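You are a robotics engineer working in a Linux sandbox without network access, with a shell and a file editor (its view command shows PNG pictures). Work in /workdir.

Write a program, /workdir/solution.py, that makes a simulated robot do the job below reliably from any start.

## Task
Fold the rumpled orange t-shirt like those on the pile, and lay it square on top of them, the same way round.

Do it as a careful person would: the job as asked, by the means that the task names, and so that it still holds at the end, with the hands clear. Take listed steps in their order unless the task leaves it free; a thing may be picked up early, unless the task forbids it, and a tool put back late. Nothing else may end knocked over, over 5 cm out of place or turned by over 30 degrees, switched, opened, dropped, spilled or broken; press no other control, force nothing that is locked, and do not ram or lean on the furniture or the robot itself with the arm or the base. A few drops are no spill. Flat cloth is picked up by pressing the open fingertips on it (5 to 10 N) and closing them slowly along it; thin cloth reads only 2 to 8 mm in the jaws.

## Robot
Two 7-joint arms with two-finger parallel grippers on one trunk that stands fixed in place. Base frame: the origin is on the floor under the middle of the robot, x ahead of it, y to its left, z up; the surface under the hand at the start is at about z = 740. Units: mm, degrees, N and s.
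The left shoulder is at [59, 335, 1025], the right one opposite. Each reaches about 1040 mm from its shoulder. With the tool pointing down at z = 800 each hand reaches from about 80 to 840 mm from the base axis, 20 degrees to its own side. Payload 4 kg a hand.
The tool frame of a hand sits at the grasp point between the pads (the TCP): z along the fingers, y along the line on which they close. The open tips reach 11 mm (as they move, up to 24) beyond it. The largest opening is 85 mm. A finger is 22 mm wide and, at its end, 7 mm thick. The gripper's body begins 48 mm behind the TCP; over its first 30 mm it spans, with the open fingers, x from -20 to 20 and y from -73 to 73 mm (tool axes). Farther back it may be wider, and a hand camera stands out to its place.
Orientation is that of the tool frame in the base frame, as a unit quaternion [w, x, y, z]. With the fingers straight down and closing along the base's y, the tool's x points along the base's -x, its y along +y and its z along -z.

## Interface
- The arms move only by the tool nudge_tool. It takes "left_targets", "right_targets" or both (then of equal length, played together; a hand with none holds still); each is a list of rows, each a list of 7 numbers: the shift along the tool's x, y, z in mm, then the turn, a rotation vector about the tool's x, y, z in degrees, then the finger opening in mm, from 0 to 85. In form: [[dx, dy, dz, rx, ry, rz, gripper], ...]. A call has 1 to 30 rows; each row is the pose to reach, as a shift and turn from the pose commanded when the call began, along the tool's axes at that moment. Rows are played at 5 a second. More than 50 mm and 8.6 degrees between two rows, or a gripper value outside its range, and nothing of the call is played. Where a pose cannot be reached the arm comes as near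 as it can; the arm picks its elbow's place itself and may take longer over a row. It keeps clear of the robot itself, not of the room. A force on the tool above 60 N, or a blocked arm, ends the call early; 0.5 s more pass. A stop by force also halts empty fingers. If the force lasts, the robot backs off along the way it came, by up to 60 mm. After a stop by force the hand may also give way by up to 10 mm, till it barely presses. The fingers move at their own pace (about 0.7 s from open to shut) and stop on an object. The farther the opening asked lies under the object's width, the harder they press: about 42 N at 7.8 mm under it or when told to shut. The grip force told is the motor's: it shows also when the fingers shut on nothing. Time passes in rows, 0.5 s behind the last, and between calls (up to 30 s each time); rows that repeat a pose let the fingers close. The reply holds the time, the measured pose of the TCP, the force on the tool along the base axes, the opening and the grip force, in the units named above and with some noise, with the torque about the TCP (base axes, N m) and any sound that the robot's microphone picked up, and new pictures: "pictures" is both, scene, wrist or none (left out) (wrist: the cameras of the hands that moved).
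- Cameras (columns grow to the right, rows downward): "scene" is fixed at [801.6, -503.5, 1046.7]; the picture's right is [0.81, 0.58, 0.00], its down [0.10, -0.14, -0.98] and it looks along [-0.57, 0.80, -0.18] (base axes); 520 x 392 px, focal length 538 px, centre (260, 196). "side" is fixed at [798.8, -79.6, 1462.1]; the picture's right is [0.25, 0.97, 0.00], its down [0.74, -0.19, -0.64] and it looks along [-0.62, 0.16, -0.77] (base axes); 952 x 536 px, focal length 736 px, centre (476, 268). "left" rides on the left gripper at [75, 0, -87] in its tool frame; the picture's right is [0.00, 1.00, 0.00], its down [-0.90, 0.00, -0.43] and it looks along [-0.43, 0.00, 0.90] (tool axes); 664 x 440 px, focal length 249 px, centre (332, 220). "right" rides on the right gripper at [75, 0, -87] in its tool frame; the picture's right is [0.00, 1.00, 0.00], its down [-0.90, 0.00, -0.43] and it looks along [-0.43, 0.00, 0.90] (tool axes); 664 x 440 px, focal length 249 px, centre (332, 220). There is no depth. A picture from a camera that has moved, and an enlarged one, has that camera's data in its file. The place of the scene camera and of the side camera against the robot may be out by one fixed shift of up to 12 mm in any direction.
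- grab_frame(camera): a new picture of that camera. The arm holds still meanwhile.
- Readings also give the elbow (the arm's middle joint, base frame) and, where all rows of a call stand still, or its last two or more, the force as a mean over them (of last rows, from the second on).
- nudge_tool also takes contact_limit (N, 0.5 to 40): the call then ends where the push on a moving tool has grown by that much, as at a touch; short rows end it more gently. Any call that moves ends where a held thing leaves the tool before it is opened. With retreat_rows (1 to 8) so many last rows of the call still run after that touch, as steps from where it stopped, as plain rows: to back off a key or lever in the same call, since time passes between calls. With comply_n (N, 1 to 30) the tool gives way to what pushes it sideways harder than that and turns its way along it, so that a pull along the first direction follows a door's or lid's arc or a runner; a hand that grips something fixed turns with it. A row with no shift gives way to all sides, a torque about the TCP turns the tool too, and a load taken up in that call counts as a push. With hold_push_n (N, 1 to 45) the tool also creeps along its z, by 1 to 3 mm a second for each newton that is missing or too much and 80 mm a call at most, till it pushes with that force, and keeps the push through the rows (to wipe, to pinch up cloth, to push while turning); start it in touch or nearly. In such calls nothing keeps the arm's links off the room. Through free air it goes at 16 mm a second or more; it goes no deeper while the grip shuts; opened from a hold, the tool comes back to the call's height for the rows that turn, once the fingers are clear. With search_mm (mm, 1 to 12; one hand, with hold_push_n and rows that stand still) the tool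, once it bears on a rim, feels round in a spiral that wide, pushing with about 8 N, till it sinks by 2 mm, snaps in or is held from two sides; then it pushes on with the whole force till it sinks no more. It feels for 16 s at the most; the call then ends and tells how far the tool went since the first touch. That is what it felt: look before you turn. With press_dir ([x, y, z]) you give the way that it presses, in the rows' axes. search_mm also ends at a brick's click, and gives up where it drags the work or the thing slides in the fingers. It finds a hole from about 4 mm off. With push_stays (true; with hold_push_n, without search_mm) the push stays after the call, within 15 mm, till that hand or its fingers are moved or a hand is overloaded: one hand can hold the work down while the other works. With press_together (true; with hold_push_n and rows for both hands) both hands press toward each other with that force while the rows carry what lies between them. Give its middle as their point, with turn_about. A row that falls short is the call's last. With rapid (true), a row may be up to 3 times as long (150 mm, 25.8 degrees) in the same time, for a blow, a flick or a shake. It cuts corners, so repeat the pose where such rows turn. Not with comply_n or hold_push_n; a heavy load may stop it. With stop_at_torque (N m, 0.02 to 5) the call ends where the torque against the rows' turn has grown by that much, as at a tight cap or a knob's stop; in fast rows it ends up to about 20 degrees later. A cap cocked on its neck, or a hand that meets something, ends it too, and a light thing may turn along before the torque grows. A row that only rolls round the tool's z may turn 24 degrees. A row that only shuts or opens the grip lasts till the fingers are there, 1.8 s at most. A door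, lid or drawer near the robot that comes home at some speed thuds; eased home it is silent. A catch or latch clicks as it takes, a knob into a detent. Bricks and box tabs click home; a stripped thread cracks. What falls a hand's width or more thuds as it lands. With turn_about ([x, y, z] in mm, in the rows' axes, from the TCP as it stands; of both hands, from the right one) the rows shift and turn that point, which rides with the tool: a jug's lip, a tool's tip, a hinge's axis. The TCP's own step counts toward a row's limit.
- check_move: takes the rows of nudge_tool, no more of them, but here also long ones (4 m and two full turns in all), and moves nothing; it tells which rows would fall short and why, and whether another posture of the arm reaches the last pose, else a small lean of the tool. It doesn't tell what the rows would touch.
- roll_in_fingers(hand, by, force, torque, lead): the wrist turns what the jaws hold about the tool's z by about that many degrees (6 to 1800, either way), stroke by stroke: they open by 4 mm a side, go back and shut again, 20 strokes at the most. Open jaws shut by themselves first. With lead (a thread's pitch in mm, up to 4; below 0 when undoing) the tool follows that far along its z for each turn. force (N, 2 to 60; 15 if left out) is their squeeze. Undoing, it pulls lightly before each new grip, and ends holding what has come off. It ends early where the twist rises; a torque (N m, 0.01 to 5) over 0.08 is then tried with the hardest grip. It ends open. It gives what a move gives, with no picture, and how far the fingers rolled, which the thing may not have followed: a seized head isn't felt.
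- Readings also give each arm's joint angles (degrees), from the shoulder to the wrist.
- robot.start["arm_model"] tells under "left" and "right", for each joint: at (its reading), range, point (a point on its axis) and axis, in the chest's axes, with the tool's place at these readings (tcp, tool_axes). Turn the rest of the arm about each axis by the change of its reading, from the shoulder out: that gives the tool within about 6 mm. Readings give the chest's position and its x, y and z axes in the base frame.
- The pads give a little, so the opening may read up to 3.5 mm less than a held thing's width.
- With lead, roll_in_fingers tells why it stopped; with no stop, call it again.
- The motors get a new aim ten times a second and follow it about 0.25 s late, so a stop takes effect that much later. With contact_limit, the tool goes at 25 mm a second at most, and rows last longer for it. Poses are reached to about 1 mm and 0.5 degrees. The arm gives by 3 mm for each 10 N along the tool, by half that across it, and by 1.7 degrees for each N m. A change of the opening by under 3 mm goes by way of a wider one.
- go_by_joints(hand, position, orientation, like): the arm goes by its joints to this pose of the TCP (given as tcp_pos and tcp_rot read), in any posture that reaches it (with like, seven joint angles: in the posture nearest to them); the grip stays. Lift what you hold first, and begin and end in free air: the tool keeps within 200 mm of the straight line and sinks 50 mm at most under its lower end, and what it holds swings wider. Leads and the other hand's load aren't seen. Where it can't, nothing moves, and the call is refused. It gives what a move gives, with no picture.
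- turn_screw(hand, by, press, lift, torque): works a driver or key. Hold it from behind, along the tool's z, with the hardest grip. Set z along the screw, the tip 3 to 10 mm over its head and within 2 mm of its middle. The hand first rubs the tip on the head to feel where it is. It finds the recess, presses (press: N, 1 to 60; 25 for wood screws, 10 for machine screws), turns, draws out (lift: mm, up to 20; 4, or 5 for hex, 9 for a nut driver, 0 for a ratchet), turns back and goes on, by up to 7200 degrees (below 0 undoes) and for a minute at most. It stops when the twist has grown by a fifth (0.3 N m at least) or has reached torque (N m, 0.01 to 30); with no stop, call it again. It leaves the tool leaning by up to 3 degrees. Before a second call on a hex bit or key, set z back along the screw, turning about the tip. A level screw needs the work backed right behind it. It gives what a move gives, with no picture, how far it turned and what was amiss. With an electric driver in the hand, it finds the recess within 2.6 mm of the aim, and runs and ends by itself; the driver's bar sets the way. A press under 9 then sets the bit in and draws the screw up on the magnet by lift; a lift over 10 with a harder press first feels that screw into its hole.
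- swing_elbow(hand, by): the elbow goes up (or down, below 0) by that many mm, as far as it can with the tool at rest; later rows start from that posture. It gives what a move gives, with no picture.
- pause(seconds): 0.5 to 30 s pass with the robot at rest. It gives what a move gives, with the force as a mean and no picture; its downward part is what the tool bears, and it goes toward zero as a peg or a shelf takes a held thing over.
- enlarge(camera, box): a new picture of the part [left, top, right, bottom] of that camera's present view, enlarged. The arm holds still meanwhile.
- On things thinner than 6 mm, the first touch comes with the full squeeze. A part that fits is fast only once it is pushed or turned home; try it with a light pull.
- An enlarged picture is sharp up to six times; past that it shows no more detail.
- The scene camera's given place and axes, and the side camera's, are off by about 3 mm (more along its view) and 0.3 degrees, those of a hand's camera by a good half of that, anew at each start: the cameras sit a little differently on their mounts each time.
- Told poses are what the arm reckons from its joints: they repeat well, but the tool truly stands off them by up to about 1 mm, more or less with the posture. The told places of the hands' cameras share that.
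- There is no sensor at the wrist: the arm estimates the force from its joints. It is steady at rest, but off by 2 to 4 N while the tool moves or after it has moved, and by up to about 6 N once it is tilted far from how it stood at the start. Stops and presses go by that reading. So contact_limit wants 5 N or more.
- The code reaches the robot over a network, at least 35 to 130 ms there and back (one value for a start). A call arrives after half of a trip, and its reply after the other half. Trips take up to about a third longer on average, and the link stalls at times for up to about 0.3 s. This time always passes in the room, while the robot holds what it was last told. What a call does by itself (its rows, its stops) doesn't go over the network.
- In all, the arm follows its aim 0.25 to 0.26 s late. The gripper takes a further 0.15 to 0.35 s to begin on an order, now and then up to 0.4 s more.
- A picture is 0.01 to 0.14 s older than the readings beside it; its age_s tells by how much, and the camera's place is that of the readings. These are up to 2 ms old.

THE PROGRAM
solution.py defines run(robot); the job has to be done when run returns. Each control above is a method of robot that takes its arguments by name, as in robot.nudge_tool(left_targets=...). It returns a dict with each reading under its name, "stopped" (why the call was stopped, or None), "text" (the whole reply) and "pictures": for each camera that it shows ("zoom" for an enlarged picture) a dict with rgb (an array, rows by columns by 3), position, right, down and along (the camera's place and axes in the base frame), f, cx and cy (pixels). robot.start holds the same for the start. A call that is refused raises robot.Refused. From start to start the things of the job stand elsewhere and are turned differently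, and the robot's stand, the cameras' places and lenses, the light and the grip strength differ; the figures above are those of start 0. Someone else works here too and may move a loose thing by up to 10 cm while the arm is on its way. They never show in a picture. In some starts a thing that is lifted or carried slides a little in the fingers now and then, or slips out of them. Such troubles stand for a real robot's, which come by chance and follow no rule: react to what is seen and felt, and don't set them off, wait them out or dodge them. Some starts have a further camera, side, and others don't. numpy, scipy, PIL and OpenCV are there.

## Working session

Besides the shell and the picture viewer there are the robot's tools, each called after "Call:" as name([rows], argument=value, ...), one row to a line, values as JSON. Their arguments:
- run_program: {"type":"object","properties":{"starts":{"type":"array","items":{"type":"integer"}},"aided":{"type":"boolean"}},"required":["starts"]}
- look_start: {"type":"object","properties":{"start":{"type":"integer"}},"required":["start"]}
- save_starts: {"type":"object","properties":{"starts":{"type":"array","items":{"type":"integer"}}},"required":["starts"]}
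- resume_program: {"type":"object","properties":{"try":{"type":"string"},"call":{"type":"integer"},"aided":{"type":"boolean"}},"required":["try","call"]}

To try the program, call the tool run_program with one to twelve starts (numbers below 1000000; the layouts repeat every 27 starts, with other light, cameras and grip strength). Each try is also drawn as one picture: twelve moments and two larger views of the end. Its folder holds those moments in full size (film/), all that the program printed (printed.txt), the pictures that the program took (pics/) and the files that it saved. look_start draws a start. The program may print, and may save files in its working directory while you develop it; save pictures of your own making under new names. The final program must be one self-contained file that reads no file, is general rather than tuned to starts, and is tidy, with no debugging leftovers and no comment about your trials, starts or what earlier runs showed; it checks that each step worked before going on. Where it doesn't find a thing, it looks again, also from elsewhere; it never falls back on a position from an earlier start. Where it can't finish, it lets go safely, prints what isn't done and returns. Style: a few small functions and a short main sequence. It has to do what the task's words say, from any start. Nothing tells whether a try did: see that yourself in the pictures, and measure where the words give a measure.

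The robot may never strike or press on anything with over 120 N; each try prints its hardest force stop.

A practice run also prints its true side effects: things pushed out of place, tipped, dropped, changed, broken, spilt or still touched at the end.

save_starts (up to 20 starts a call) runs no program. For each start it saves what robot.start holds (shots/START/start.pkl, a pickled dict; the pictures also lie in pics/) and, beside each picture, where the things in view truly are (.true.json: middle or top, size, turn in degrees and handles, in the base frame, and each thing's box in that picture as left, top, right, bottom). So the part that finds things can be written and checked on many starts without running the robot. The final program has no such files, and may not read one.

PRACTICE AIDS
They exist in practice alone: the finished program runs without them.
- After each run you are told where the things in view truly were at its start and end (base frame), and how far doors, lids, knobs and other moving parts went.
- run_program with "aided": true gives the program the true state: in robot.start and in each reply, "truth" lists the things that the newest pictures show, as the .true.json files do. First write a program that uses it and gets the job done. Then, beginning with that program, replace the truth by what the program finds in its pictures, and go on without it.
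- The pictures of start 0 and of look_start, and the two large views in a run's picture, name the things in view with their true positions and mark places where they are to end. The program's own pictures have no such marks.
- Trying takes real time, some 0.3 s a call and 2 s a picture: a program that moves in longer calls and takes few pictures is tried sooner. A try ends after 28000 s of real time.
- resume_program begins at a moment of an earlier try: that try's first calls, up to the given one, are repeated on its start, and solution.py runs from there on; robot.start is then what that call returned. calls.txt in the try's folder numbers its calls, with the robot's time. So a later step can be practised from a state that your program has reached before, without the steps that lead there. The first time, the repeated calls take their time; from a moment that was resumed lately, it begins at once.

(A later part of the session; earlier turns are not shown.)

Call:
run_program(starts=[140419,143109,145802,148504,151212,153916])

```text
start 140419: the program ran to its end; ended at 356 s after 154 calls; force stops 0; side effects: none; picture: runs/067_start140419/film.png
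truly, at the start (base frame, mm): orange t-shirt middle [594.0, -81.0, 764.0], its own corners (two of the hem, then the upper outer ends) [[526.0, -68.0, 741.0], [551.0, -74.0, 742.0], [609.0, -136.0, 741.0], [561.0, 47.0, 741.0]], the middle of its top edge [654.0, -51.0, 742.0], 21% lying open; folded orange t-shirt middle [531.0, 227.0, 771.0], turned -79.0 degrees; folded orange t-shirt middle [542.0, 239.0, 750.0], turned -82.0 degrees; green plug middle [621.0, -541.0, 746.0], turned -90.0 degrees
truly, at the end (base frame, mm): orange t-shirt middle [524.0, 236.0, 792.0], its own corners (two of the hem, then the upper outer ends) [[631.0, 287.0, 795.0], [649.0, 209.0, 791.0], [506.0, 225.0, 792.0], [512.0, 214.0, 786.0]], the middle of its top edge [636.0, 254.0, 790.0], 28% lying open; folded orange t-shirt middle [531.0, 227.0, 771.0], turned -79.0 degrees; folded orange t-shirt middle [542.0, 239.0, 750.0], turned -82.0 degrees
truly, parts that move: brown mailer right inner wall turns from 90 (shut) to 0 (open) degrees: 0 at the start, 0 to 0 on the way, 0 at the end; brown mailer right wall top turns from 90 (shut) to 0 (open) degrees: 0 at the start, 0 to 0 on the way, 0 at the end; brown mailer right outer wall turns from 90 (shut) to 0 (open) degrees: -0 at the start, -0 to -0 on the way, -0 at the end; brown mailer right back ear turns from 90 (shut) to 0 (open) degrees: 0 at the start, 0 to 0 on the way, 0 at the end; brown mailer right front ear turns from 90 (shut) to 0 (open) degrees: -0 at the start, -0 to -0 on the way, -0 at the end; brown mailer right lid wing turns from 90 (shut) to 0 (open) degrees: 0 at the start, 0 to 0 on the way, 0 at the end; brown mailer back wall turns from 90 (shut) to 0 (open) degrees: -0 at the start, -0 to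 -0 on the way, -0 at the end; brown mailer lid turns from 90 (shut) to 0 (open) degrees: -0 at the start, -0 to -0 on the way, -0 at the end

start 143109: the program ran to its end; ended at 309 s after 143 calls; force stops 0; side effects: none; picture: runs/067_start143109/film.png
truly, at the start (base frame, mm): orange t-shirt middle [566.0, 96.0, 764.0], its own corners (two of the hem, then the upper outer ends) [[500.0, 77.0, 741.0], [525.0, 83.0, 742.0], [605.0, 55.0, 741.0], [478.0, 195.0, 741.0]], the middle of its top edge [606.0, 151.0, 742.0], 20% lying open; folded orange t-shirt middle [489.0, 441.0, 771.0], turned -79.0 degrees; folded orange t-shirt middle [501.0, 454.0, 750.0], turned -82.0 degrees
truly, at the end (base frame, mm): orange t-shirt middle [477.0, 444.0, 793.0], its own corners (two of the hem, then the upper outer ends) [[598.0, 488.0, 791.0], [592.0, 420.0, 790.0], [461.0, 463.0, 799.0], [433.0, 469.0, 786.0]], the middle of its top edge [582.0, 473.0, 789.0], 29% lying open; folded orange t-shirt middle [489.0, 441.0, 771.0], turned -79.0 degrees; folded orange t-shirt middle [501.0, 454.0, 750.0], turned -82.0 degrees
truly, parts that move: brown mailer right inner wall turns from 90 (shut) to 0 (open) degrees: 0 at the start, 0 to 0 on the way, 0 at the end; brown mailer right wall top turns from 90 (shut) to 0 (open) degrees: 0 at the start, 0 to 0 on the way, 0 at the end; brown mailer right outer wall turns from 90 (shut) to 0 (open) degrees: -0 at the start, -0 to -0 on the way, -0 at the end; brown mailer right back ear turns from 90 (shut) to 0 (open) degrees: 0 at the start, 0 to 0 on the way, 0 at the end; brown mailer right front ear turns from 90 (shut) to 0 (open) degrees: -0 at the start, -0 to -0 on the way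, -0 at the end; brown mailer right lid wing turns from 90 (shut) to 0 (open) degrees: 0 at the start, 0 to 0 on the way, 0 at the end; brown mailer back wall turns from 90 (shut) to 0 (open) degrees: -0 at the start, -0 to -0 on the way, -0 at the end; brown mailer lid turns from 90 (shut) to 0 (open) degrees: -0 at the start, -0 to -0 on the way, -0 at the end

start 145802: the program ran to its end; ended at 327 s after 143 calls; force stops 0; side effects: none; picture: runs/067_start145802/film.png
truly, at the start (base frame, mm): orange t-shirt middle [551.0, 86.0, 764.0], its own corners (two of the hem, then the upper outer ends) [[487.0, 58.0, 741.0], [511.0, 68.0, 742.0], [594.0, 49.0, 741.0], [451.0, 173.0, 741.0]], the middle of its top edge [583.0, 145.0, 742.0], 21% lying open; folded orange t-shirt middle [504.0, 452.0, 771.0], turned -112.0 degrees; folded orange t-shirt middle [514.0, 455.0, 750.0], turned -114.0 degrees; green plug middle [571.0, -341.0, 746.0], turned -90.0 degrees
truly, at the end (base frame, mm): orange t-shirt middle [496.0, 458.0, 794.0], its own corners (two of the hem, then the upper outer ends) [[639.0, 425.0, 795.0], [591.0, 375.0, 791.0], [452.0, 453.0, 786.0], [463.0, 485.0, 794.0]], the middle of its top edge [592.0, 425.0, 794.0], 29% lying open; folded orange t-shirt middle [503.0, 452.0, 771.0], turned -112.0 degrees; folded orange t-shirt middle [513.0, 455.0, 750.0], turned -114.0 degrees
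truly, parts that move: brown mailer right inner wall turns from 90 (shut) to 0 (open) degrees: 0 at the start, 0 to 0 on the way, 0 at the end; brown mailer right wall top turns from 90 (shut) to 0 (open) degrees: 0 at the start, 0 to 0 on the way, 0 at the end; brown mailer right outer wall turns from 90 (shut) to 0 (open) degrees: -0 at the start, -0 to -0 on the way, -0 at the end; brown mailer right back ear turns from 90 (shut) to 0 (open) degrees: 0 at the start, 0 to 0 on the way, 0 at the end; brown mailer right front ear turns from 90 (shut) to 0 (open) degrees: -0 at the start, -0 to -0 on the way, -0 at the end; brown mailer right lid wing turns from 90 (shut) to 0 (open) degrees: 0 at the start, 0 to 0 on the way, 0 at the end; brown mailer lid turns from 90 (shut) to 0 (open) degrees: -0 at the start, -0 to -0 on the way, -0 at the end; brown mailer back wall turns from 90 (shut) to 0 (open) degrees: -0 at the start, -0 to -0 on the way, -0 at the end

start 148504: the program ran to its end; ended at 330 s after 143 calls; force stops 0; side effects: none; picture: runs/067_start148504/film.png
truly, at the start (base frame, mm): orange t-shirt middle [557.0, -25.0, 764.0], its own corners (two of the hem, then the upper outer ends) [[489.0, -37.0, 741.0], [514.0, -33.0, 742.0], [591.0, -71.0, 741.0], [481.0, 83.0, 741.0]], the middle of its top edge [603.0, 25.0, 742.0], 21% lying open; green plug middle [621.0, -441.0, 746.0], turned -90.0 degrees; folded orange t-shirt middle [576.0, 413.0, 771.0], turned -105.0 degrees; folded orange t-shirt middle [586.0, 413.0, 750.0], turned -108.0 degrees
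truly, at the end (base frame, mm): orange t-shirt middle [558.0, 422.0, 793.0], its own corners (two of the hem, then the upper outer ends) [[700.0, 410.0, 799.0], [671.0, 334.0, 792.0], [515.0, 421.0, 797.0], [536.0, 442.0, 795.0]], the middle of its top edge [653.0, 400.0, 789.0], 30% lying open; folded orange t-shirt middle [576.0, 413.0, 771.0], turned -106.0 degrees; folded orange t-shirt middle [586.0, 413.0, 750.0], turned -108.0 degrees
truly, parts that move: brown mailer right inner wall turns from 90 (shut) to 0 (open) degrees: 0 at the start, 0 to 0 on the way, 0 at the end; brown mailer right wall top turns from 90 (shut) to 0 (open) degrees: 0 at the start, 0 to 0 on the way, 0 at the end; brown mailer right outer wall turns from 90 (shut) to 0 (open) degrees: -0 at the start, -0 to -0 on the way, -0 at the end; brown mailer right back ear turns from 90 (shut) to 0 (open) degrees: 0 at the start, 0 to 0 on the way, 0 at the end; brown mailer right lid wing turns from 90 (shut) to 0 (open) degrees: 0 at the start, 0 to 0 on the way, 0 at the end; brown mailer right front ear turns from 90 (shut) to 0 (open) degrees: -0 at the start, -0 to -0 on the way, -0 at the end; brown mailer back wall turns from 90 (shut) to 0 (open) degrees: -0 at the start, -0 to -0 on the way, -0 at the end; brown mailer front wall turns from 90 (shut) to 0 (open) degrees: 0 at the start, 0 to 0 on the way, 0 at the end

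start 151212: the program ran to its end; ended at 350 s after 154 calls; force stops 0; side effects: none; picture: runs/067_start151212/film.png
truly, at the start (base frame, mm): orange t-shirt middle [581.0, -13.0, 764.0], its own corners (two of the hem, then the upper outer ends) [[513.0, -26.0, 741.0], [539.0, -22.0, 742.0], [615.0, -59.0, 741.0], [504.0, 94.0, 741.0]], the middle of its top edge [626.0, 37.0, 742.0], 21% lying open; folded orange t-shirt middle [567.0, 310.0, 771.0], turned -117.0 degrees; folded orange t-shirt middle [577.0, 314.0, 750.0], turned -119.0 degrees
truly, at the end (base frame, mm): orange t-shirt middle [552.0, 323.0, 793.0], its own corners (two of the hem, then the upper outer ends) [[689.0, 293.0, 791.0], [638.0, 215.0, 798.0], [526.0, 334.0, 797.0], [530.0, 382.0, 786.0]], the middle of its top edge [642.0, 280.0, 789.0], 29% lying open; folded orange t-shirt middle [567.0, 310.0, 771.0], turned -117.0 degrees; folded orange t-shirt middle [577.0, 314.0, 750.0], turned -119.0 degrees
truly, parts that move: brown mailer right inner wall turns from 90 (shut) to 0 (open) degrees: 0 at the start, 0 to 0 on the way, 0 at the end; brown mailer right wall top turns from 90 (shut) to 0 (open) degrees: 0 at the start, 0 to 0 on the way, 0 at the end; brown mailer right outer wall turns from 90 (shut) to 0 (open) degrees: -0 at the start, -0 to -0 on the way, -0 at the end; brown mailer right back ear turns from 90 (shut) to 0 (open) degrees: 0 at the start, 0 to 0 on the way, 0 at the end; brown mailer right lid wing turns from 90 (shut) to 0 (open) degrees: 0 at the start, 0 to 0 on the way, 0 at the end; brown mailer right front ear turns from 90 (shut) to 0 (open) degrees: -0 at the start, -0 to -0 on the way, -0 at the end

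start 153916: the program ran to its end; ended at 314 s after 143 calls; force stops 0; side effects: none; picture: runs/067_start153916/film.png
truly, at the start (base frame, mm): orange t-shirt middle [544.0, 53.0, 764.0], its own corners (two of the hem, then the upper outer ends) [[478.0, 34.0, 741.0], [503.0, 40.0, 742.0], [583.0, 12.0, 741.0], [456.0, 152.0, 741.0]], the middle of its top edge [584.0, 108.0, 742.0], 21% lying open; folded orange t-shirt middle [478.0, 334.0, 771.0], turned -115.0 degrees; folded orange t-shirt middle [488.0, 339.0, 750.0], turned -118.0 degrees; green plug middle [521.0, -441.0, 746.0], turned -90.0 degrees
truly, at the end (base frame, mm): orange t-shirt middle [465.0, 343.0, 792.0], its own corners (two of the hem, then the upper outer ends) [[610.0, 311.0, 796.0], [559.0, 243.0, 796.0], [426.0, 318.0, 789.0], [444.0, 384.0, 793.0]], the middle of its top edge [557.0, 310.0, 787.0], 30% lying open; folded orange t-shirt middle [478.0, 334.0, 771.0], turned -115.0 degrees; folded orange t-shirt middle [488.0, 339.0, 750.0], turned -118.0 degrees
truly, parts that move: brown mailer right inner wall turns from 90 (shut) to 0 (open) degrees: 0 at the start, 0 to 0 on the way, 0 at the end; brown mailer right wall top turns from 90 (shut) to 0 (open) degrees: 0 at the start, 0 to 0 on the way, 0 at the end; brown mailer right outer wall turns from 90 (shut) to 0 (open) degrees: -0 at the start, -0 to -0 on the way, -0 at the end; brown mailer right back ear turns from 90 (shut) to 0 (open) degrees: 0 at the start, 0 to 0 on the way, 0 at the end; brown mailer right lid wing turns from 90 (shut) to 0 (open) degrees: 0 at the start, 0 to 0 on the way, 0 at the end; brown mailer right front ear turns from 90 (shut) to 0 (open) degrees: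 -0 at the start, -0 to -0 on the way, -0 at the end; brown mailer lid turns from 90 (shut) to 0 (open) degrees: -0 at the start, -0 to -0 on the way, -0 at the end; brown mailer tuck flap turns from 90 (shut) to 0 (open) degrees: -0 at the start, -0 to -0 on the way, -0 at the end
```

```bash
cd /workdir && python3 dev/judge.py 067
```

```text
140419 packet [233. 214.] pile [228. 205.] overhang [ 4. 13.] turn 0.8 full 0.92 jut 4 shift [1. 5.] 
143109 packet [239. 214.] pile [230. 206.] overhang [7. 8.] turn 0.5 full 0.92 jut 5 shift [ 1. -3.] 
145802 packet [246. 205.] pile [230. 206.] overhang [12.  6.] turn -0.3 full 0.92 jut 4 shift [5. 6.] 
148504 packet [244. 216.] pile [230. 205.] overhang [10.  8.] turn 0.6 full 0.93 jut 6 shift [-6.  4.] 
151212 packet [245. 211.] pile [229. 205.] overhang [11.  5.] turn 0.8 full 0.92 jut 4 shift [-2. -3.] 
153916 packet [247. 203.] pile [228. 204.] overhang [10.  6.] turn 1.0 full 0.94 jut 2 shift [-1.  7.] 
```

View /workdir/v/a.png

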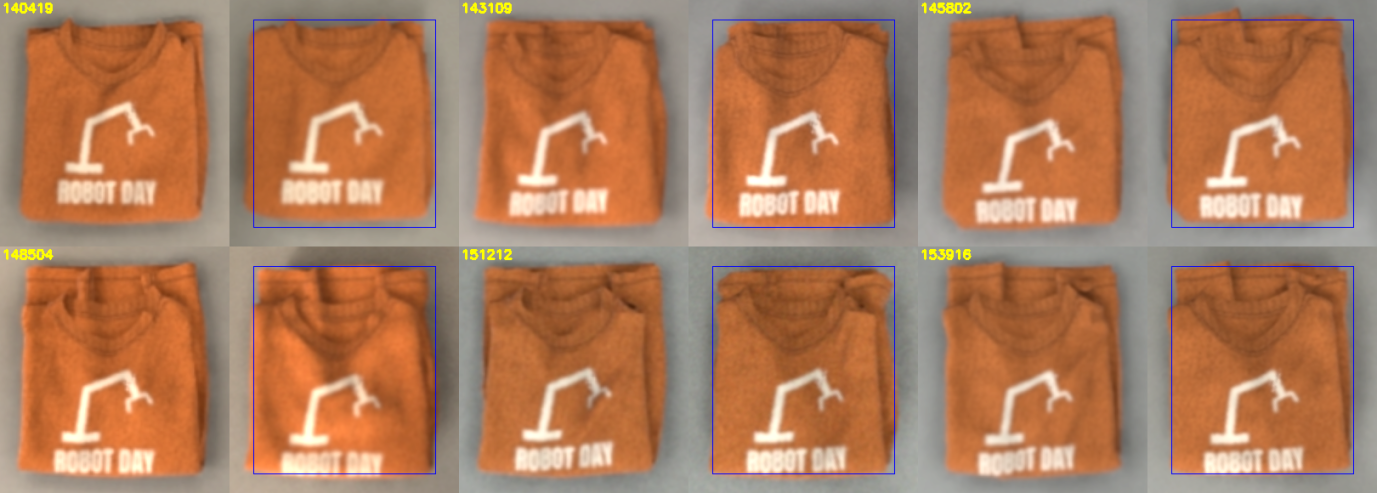

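Call:
run_program(starts=[156600,159307,164718,170126])

```text
start 156600: the program ran to its end; ended at 345 s after 154 calls; force stops 0; side effects: none; picture: runs/068_start156600/film.png
truly, at the start (base frame, mm): orange t-shirt middle [485.0, -40.0, 764.0], its own corners (two of the hem, then the upper outer ends) [[416.0, -38.0, 741.0], [442.0, -39.0, 742.0], [509.0, -91.0, 741.0], [432.0, 81.0, 741.0]], the middle of its top edge [540.0, 0.0, 742.0], 21% lying open; folded orange t-shirt middle [468.0, 375.0, 771.0], turned -104.0 degrees; green plug middle [521.0, -441.0, 746.0], turned -90.0 degrees; folded orange t-shirt middle [478.0, 373.0, 750.0], turned -106.0 degrees
truly, at the end (base frame, mm): orange t-shirt middle [460.0, 386.0, 793.0], its own corners (two of the hem, then the upper outer ends) [[593.0, 390.0, 792.0], [567.0, 320.0, 795.0], [432.0, 374.0, 786.0], [438.0, 426.0, 797.0]], the middle of its top edge [558.0, 362.0, 788.0], 28% lying open; folded orange t-shirt middle [468.0, 375.0, 771.0], turned -104.0 degrees; folded orange t-shirt middle [478.0, 373.0, 750.0], turned -106.0 degrees
truly, parts that move: brown mailer right inner wall turns from 90 (shut) to 0 (open) degrees: 0 at the start, 0 to 0 on the way, 0 at the end; brown mailer right wall top turns from 90 (shut) to 0 (open) degrees: 0 at the start, 0 to 0 on the way, 0 at the end; brown mailer right outer wall turns from 90 (shut) to 0 (open) degrees: -0 at the start, -0 to -0 on the way, -0 at the end; brown mailer right back ear turns from 90 (shut) to 0 (open) degrees: 0 at the start, 0 to 0 on the way, 0 at the end; brown mailer right lid wing turns from 90 (shut) to 0 (open) degrees: 0 at the start, 0 to 0 on the way, 0 at the end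; brown mailer right front ear turns from 90 (shut) to 0 (open) degrees: -0 at the start, -0 to -0 on the way, -0 at the end; brown mailer front wall turns from 90 (shut) to 0 (open) degrees: 0 at the start, 0 to 0 on the way, 0 at the end; brown mailer lid turns from 90 (shut) to 0 (open) degrees: -0 at the start, -0 to -0 on the way, -0 at the end

start 159307: the program ran to its end; ended at 322 s after 143 calls; force stops 0; side effects: none; picture: runs/068_start159307/film.png
truly, at the start (base frame, mm): orange t-shirt middle [559.0, 86.0, 764.0], its own corners (two of the hem, then the upper outer ends) [[491.0, 72.0, 741.0], [517.0, 76.0, 742.0], [594.0, 41.0, 741.0], [479.0, 191.0, 741.0]], the middle of its top edge [603.0, 137.0, 742.0], 21% lying open; folded orange t-shirt middle [463.0, 475.0, 771.0], turned -90.0 degrees; folded orange t-shirt middle [471.0, 479.0, 750.0], turned -92.0 degrees; green plug middle [571.0, -391.0, 746.0], turned -90.0 degrees
truly, at the end (base frame, mm): orange t-shirt middle [453.0, 480.0, 794.0], its own corners (two of the hem, then the upper outer ends) [[578.0, 496.0, 799.0], [571.0, 434.0, 792.0], [417.0, 471.0, 786.0], [423.0, 515.0, 793.0]], the middle of its top edge [553.0, 480.0, 789.0], 27% lying open; folded orange t-shirt middle [463.0, 475.0, 771.0], turned -90.0 degrees
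truly, parts that move: brown mailer right inner wall turns from 90 (shut) to 0 (open) degrees: 0 at the start, 0 to 0 on the way, 0 at the end; brown mailer right wall top turns from 90 (shut) to 0 (open) degrees: 0 at the start, 0 to 0 on the way, 0 at the end; brown mailer right outer wall turns from 90 (shut) to 0 (open) degrees: -0 at the start, -0 to -0 on the way, -0 at the end; brown mailer right back ear turns from 90 (shut) to 0 (open) degrees: 0 at the start, 0 to 0 on the way, 0 at the end; brown mailer right front ear turns from 90 (shut) to 0 (open) degrees: -0 at the start, -0 to -0 on the way, -0 at the end; brown mailer right lid wing turns from 90 (shut) to 0 (open) degrees: 0 at the start, 0 to 0 on the way, 0 at the end; brown mailer back wall turns from 90 (shut) to 0 (open) degrees: -0 at the start, -0 to -0 on the way, -0 at the end; brown mailer front wall turns from 90 (shut) to 0 (open) degrees: 0 at the start, 0 to 0 on the way, 0 at the end

start 164718: the program ran to its end; ended at 351 s after 164 calls; force stops 0; side effects: none; picture: runs/068_start164718/film.png
truly, at the start (base frame, mm): orange t-shirt middle [431.0, 76.0, 764.0], its own corners (two of the hem, then the upper outer ends) [[361.0, 73.0, 741.0], [387.0, 74.0, 742.0], [458.0, 27.0, 741.0], [369.0, 193.0, 741.0]], the middle of its top edge [482.0, 120.0, 742.0], 21% lying open; folded orange t-shirt middle [441.0, 501.0, 771.0], turned -92.0 degrees; folded orange t-shirt middle [450.0, 503.0, 750.0], turned -94.0 degrees; green plug middle [521.0, -341.0, 746.0], turned -90.0 degrees
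truly, at the end (base frame, mm): orange t-shirt middle [437.0, 504.0, 793.0], its own corners (two of the hem, then the upper outer ends) [[562.0, 529.0, 792.0], [552.0, 447.0, 795.0], [432.0, 525.0, 787.0], [392.0, 542.0, 790.0]], the middle of its top edge [554.0, 504.0, 789.0], 26% lying open; folded orange t-shirt middle [441.0, 501.0, 771.0], turned -92.0 degrees; folded orange t-shirt middle [450.0, 503.0, 750.0], turned -94.0 degrees
truly, parts that move: brown mailer right inner wall turns from 90 (shut) to 0 (open) degrees: 0 at the start, 0 to 0 on the way, 0 at the end; brown mailer right wall top turns from 90 (shut) to 0 (open) degrees: 0 at the start, 0 to 0 on the way, 0 at the end; brown mailer right outer wall turns from 90 (shut) to 0 (open) degrees: -0 at the start, -0 to -0 on the way, -0 at the end; brown mailer right back ear turns from 90 (shut) to 0 (open) degrees: 0 at the start, 0 to 0 on the way, 0 at the end; brown mailer right front ear turns from 90 (shut) to 0 (open) degrees: -0 at the start, -0 to -0 on the way, -0 at the end; brown mailer right lid wing turns from 90 (shut) to 0 (open) degrees: 0 at the start, 0 to 0 on the way, 0 at the end; brown mailer back wall turns from 90 (shut) to 0 (open) degrees: -0 at the start, -0 to -0 on the way, -0 at the end; brown mailer lid turns from 90 (shut) to 0 (open) degrees: -0 at the start, -0 to -0 on the way, -0 at the end
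Trying again: a move was stopped: stopped in row 4 (left hand): the held thing left the tool; the commanded pose is now the measured one

start 170126: the program ran to its end; ended at 370 s after 164 calls; force stops 0; side effects: none; picture: runs/068_start170126/film.png
truly, at the start (base frame, mm): orange t-shirt middle [567.0, 103.0, 764.0], its own corners (two of the hem, then the upper outer ends) [[498.0, 95.0, 741.0], [524.0, 97.0, 742.0], [598.0, 55.0, 741.0], [497.0, 215.0, 741.0]], the middle of its top edge [615.0, 150.0, 742.0], 21% lying open; folded orange t-shirt middle [597.0, 487.0, 771.0], turned -82.0 degrees; folded orange t-shirt middle [608.0, 499.0, 750.0], turned -84.0 degrees; green plug middle [571.0, -291.0, 746.0], turned -90.0 degrees
truly, at the end (base frame, mm): orange t-shirt middle [585.0, 492.0, 793.0], its own corners (two of the hem, then the upper outer ends) [[717.0, 523.0, 797.0], [708.0, 417.0, 801.0], [556.0, 488.0, 791.0], [568.0, 456.0, 794.0]], the middle of its top edge [687.0, 513.0, 796.0], 29% lying open; folded orange t-shirt middle [597.0, 487.0, 771.0], turned -82.0 degrees; folded orange t-shirt middle [608.0, 499.0, 750.0], turned -84.0 degrees
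truly, parts that move: brown mailer right inner wall turns from 90 (shut) to 0 (open) degrees: 0 at the start, 0 to 0 on the way, 0 at the end; brown mailer right wall top turns from 90 (shut) to 0 (open) degrees: 0 at the start, 0 to 0 on the way, 0 at the end; brown mailer right back ear turns from 90 (shut) to 0 (open) degrees: 0 at the start, 0 to 0 on the way, 0 at the end; brown mailer right lid wing turns from 90 (shut) to 0 (open) degrees: 0 at the start, 0 to 0 on the way, 0 at the end; brown mailer right outer wall turns from 90 (shut) to 0 (open) degrees: -0 at the start, -0 to -0 on the way, -0 at the end; brown mailer right front ear turns from 90 (shut) to 0 (open) degrees: -0 at the start, -0 to -0 on the way, -0 at the end
```

```bash
cd /workdir && python3 dev/judge.py 068; cmp solution.py runs/068_start156600/solution.py && cmp solution.py runs/067_start140419/solution.py && echo same; grep -nE 'open\(|imwrite|truth|pickle' solution.py
```

```text
156600 packet [238. 211.] pile [229. 205.] overhang [ 5. 12.] turn 1.1 full 0.94 jut 3 shift [-1.  9.] 
159307 packet [243. 198.] pile [226. 202.] overhang [9. 1.] turn 0.3 full 0.92 jut 8 shift [3. 3.] 
164718 packet [232. 202.] pile [229. 204.] overhang [5. 1.] turn -0.8 full 0.92 jut 5 shift [ 2. -3.] Trying again: a move was stopped: stopped in row 4 (left hand): the held thing left the tool; the commanded pose is now the measured one
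170126 packet [244. 220.] pile [229. 204.] overhang [ 9. 15.] turn -0.5 full 0.88 jut 7 shift [5. 8.] 
same
```

View /workdir/v/a.png

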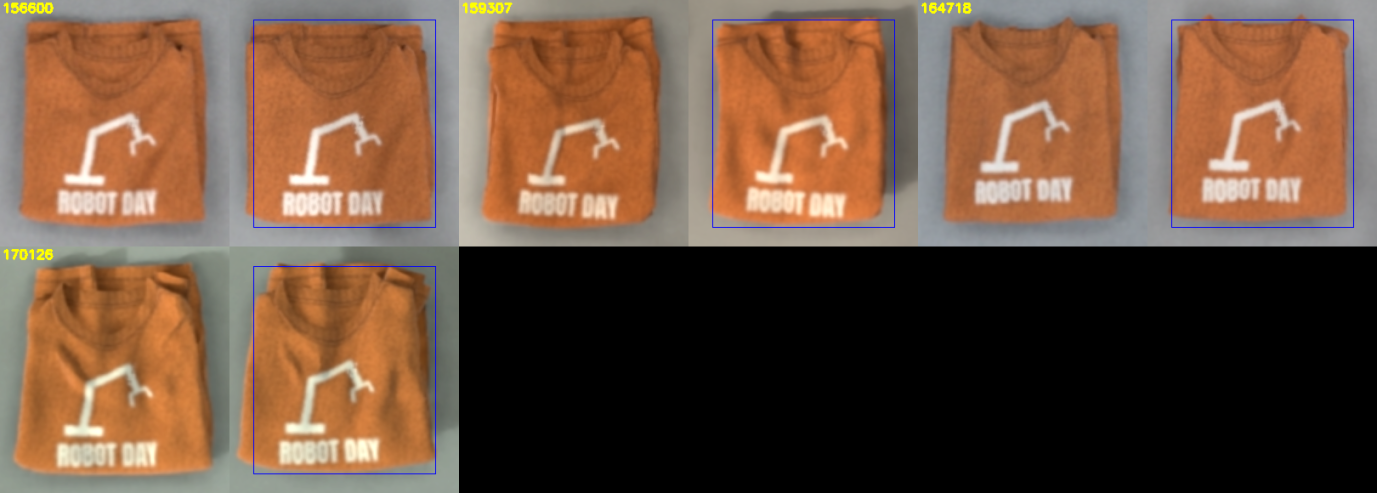

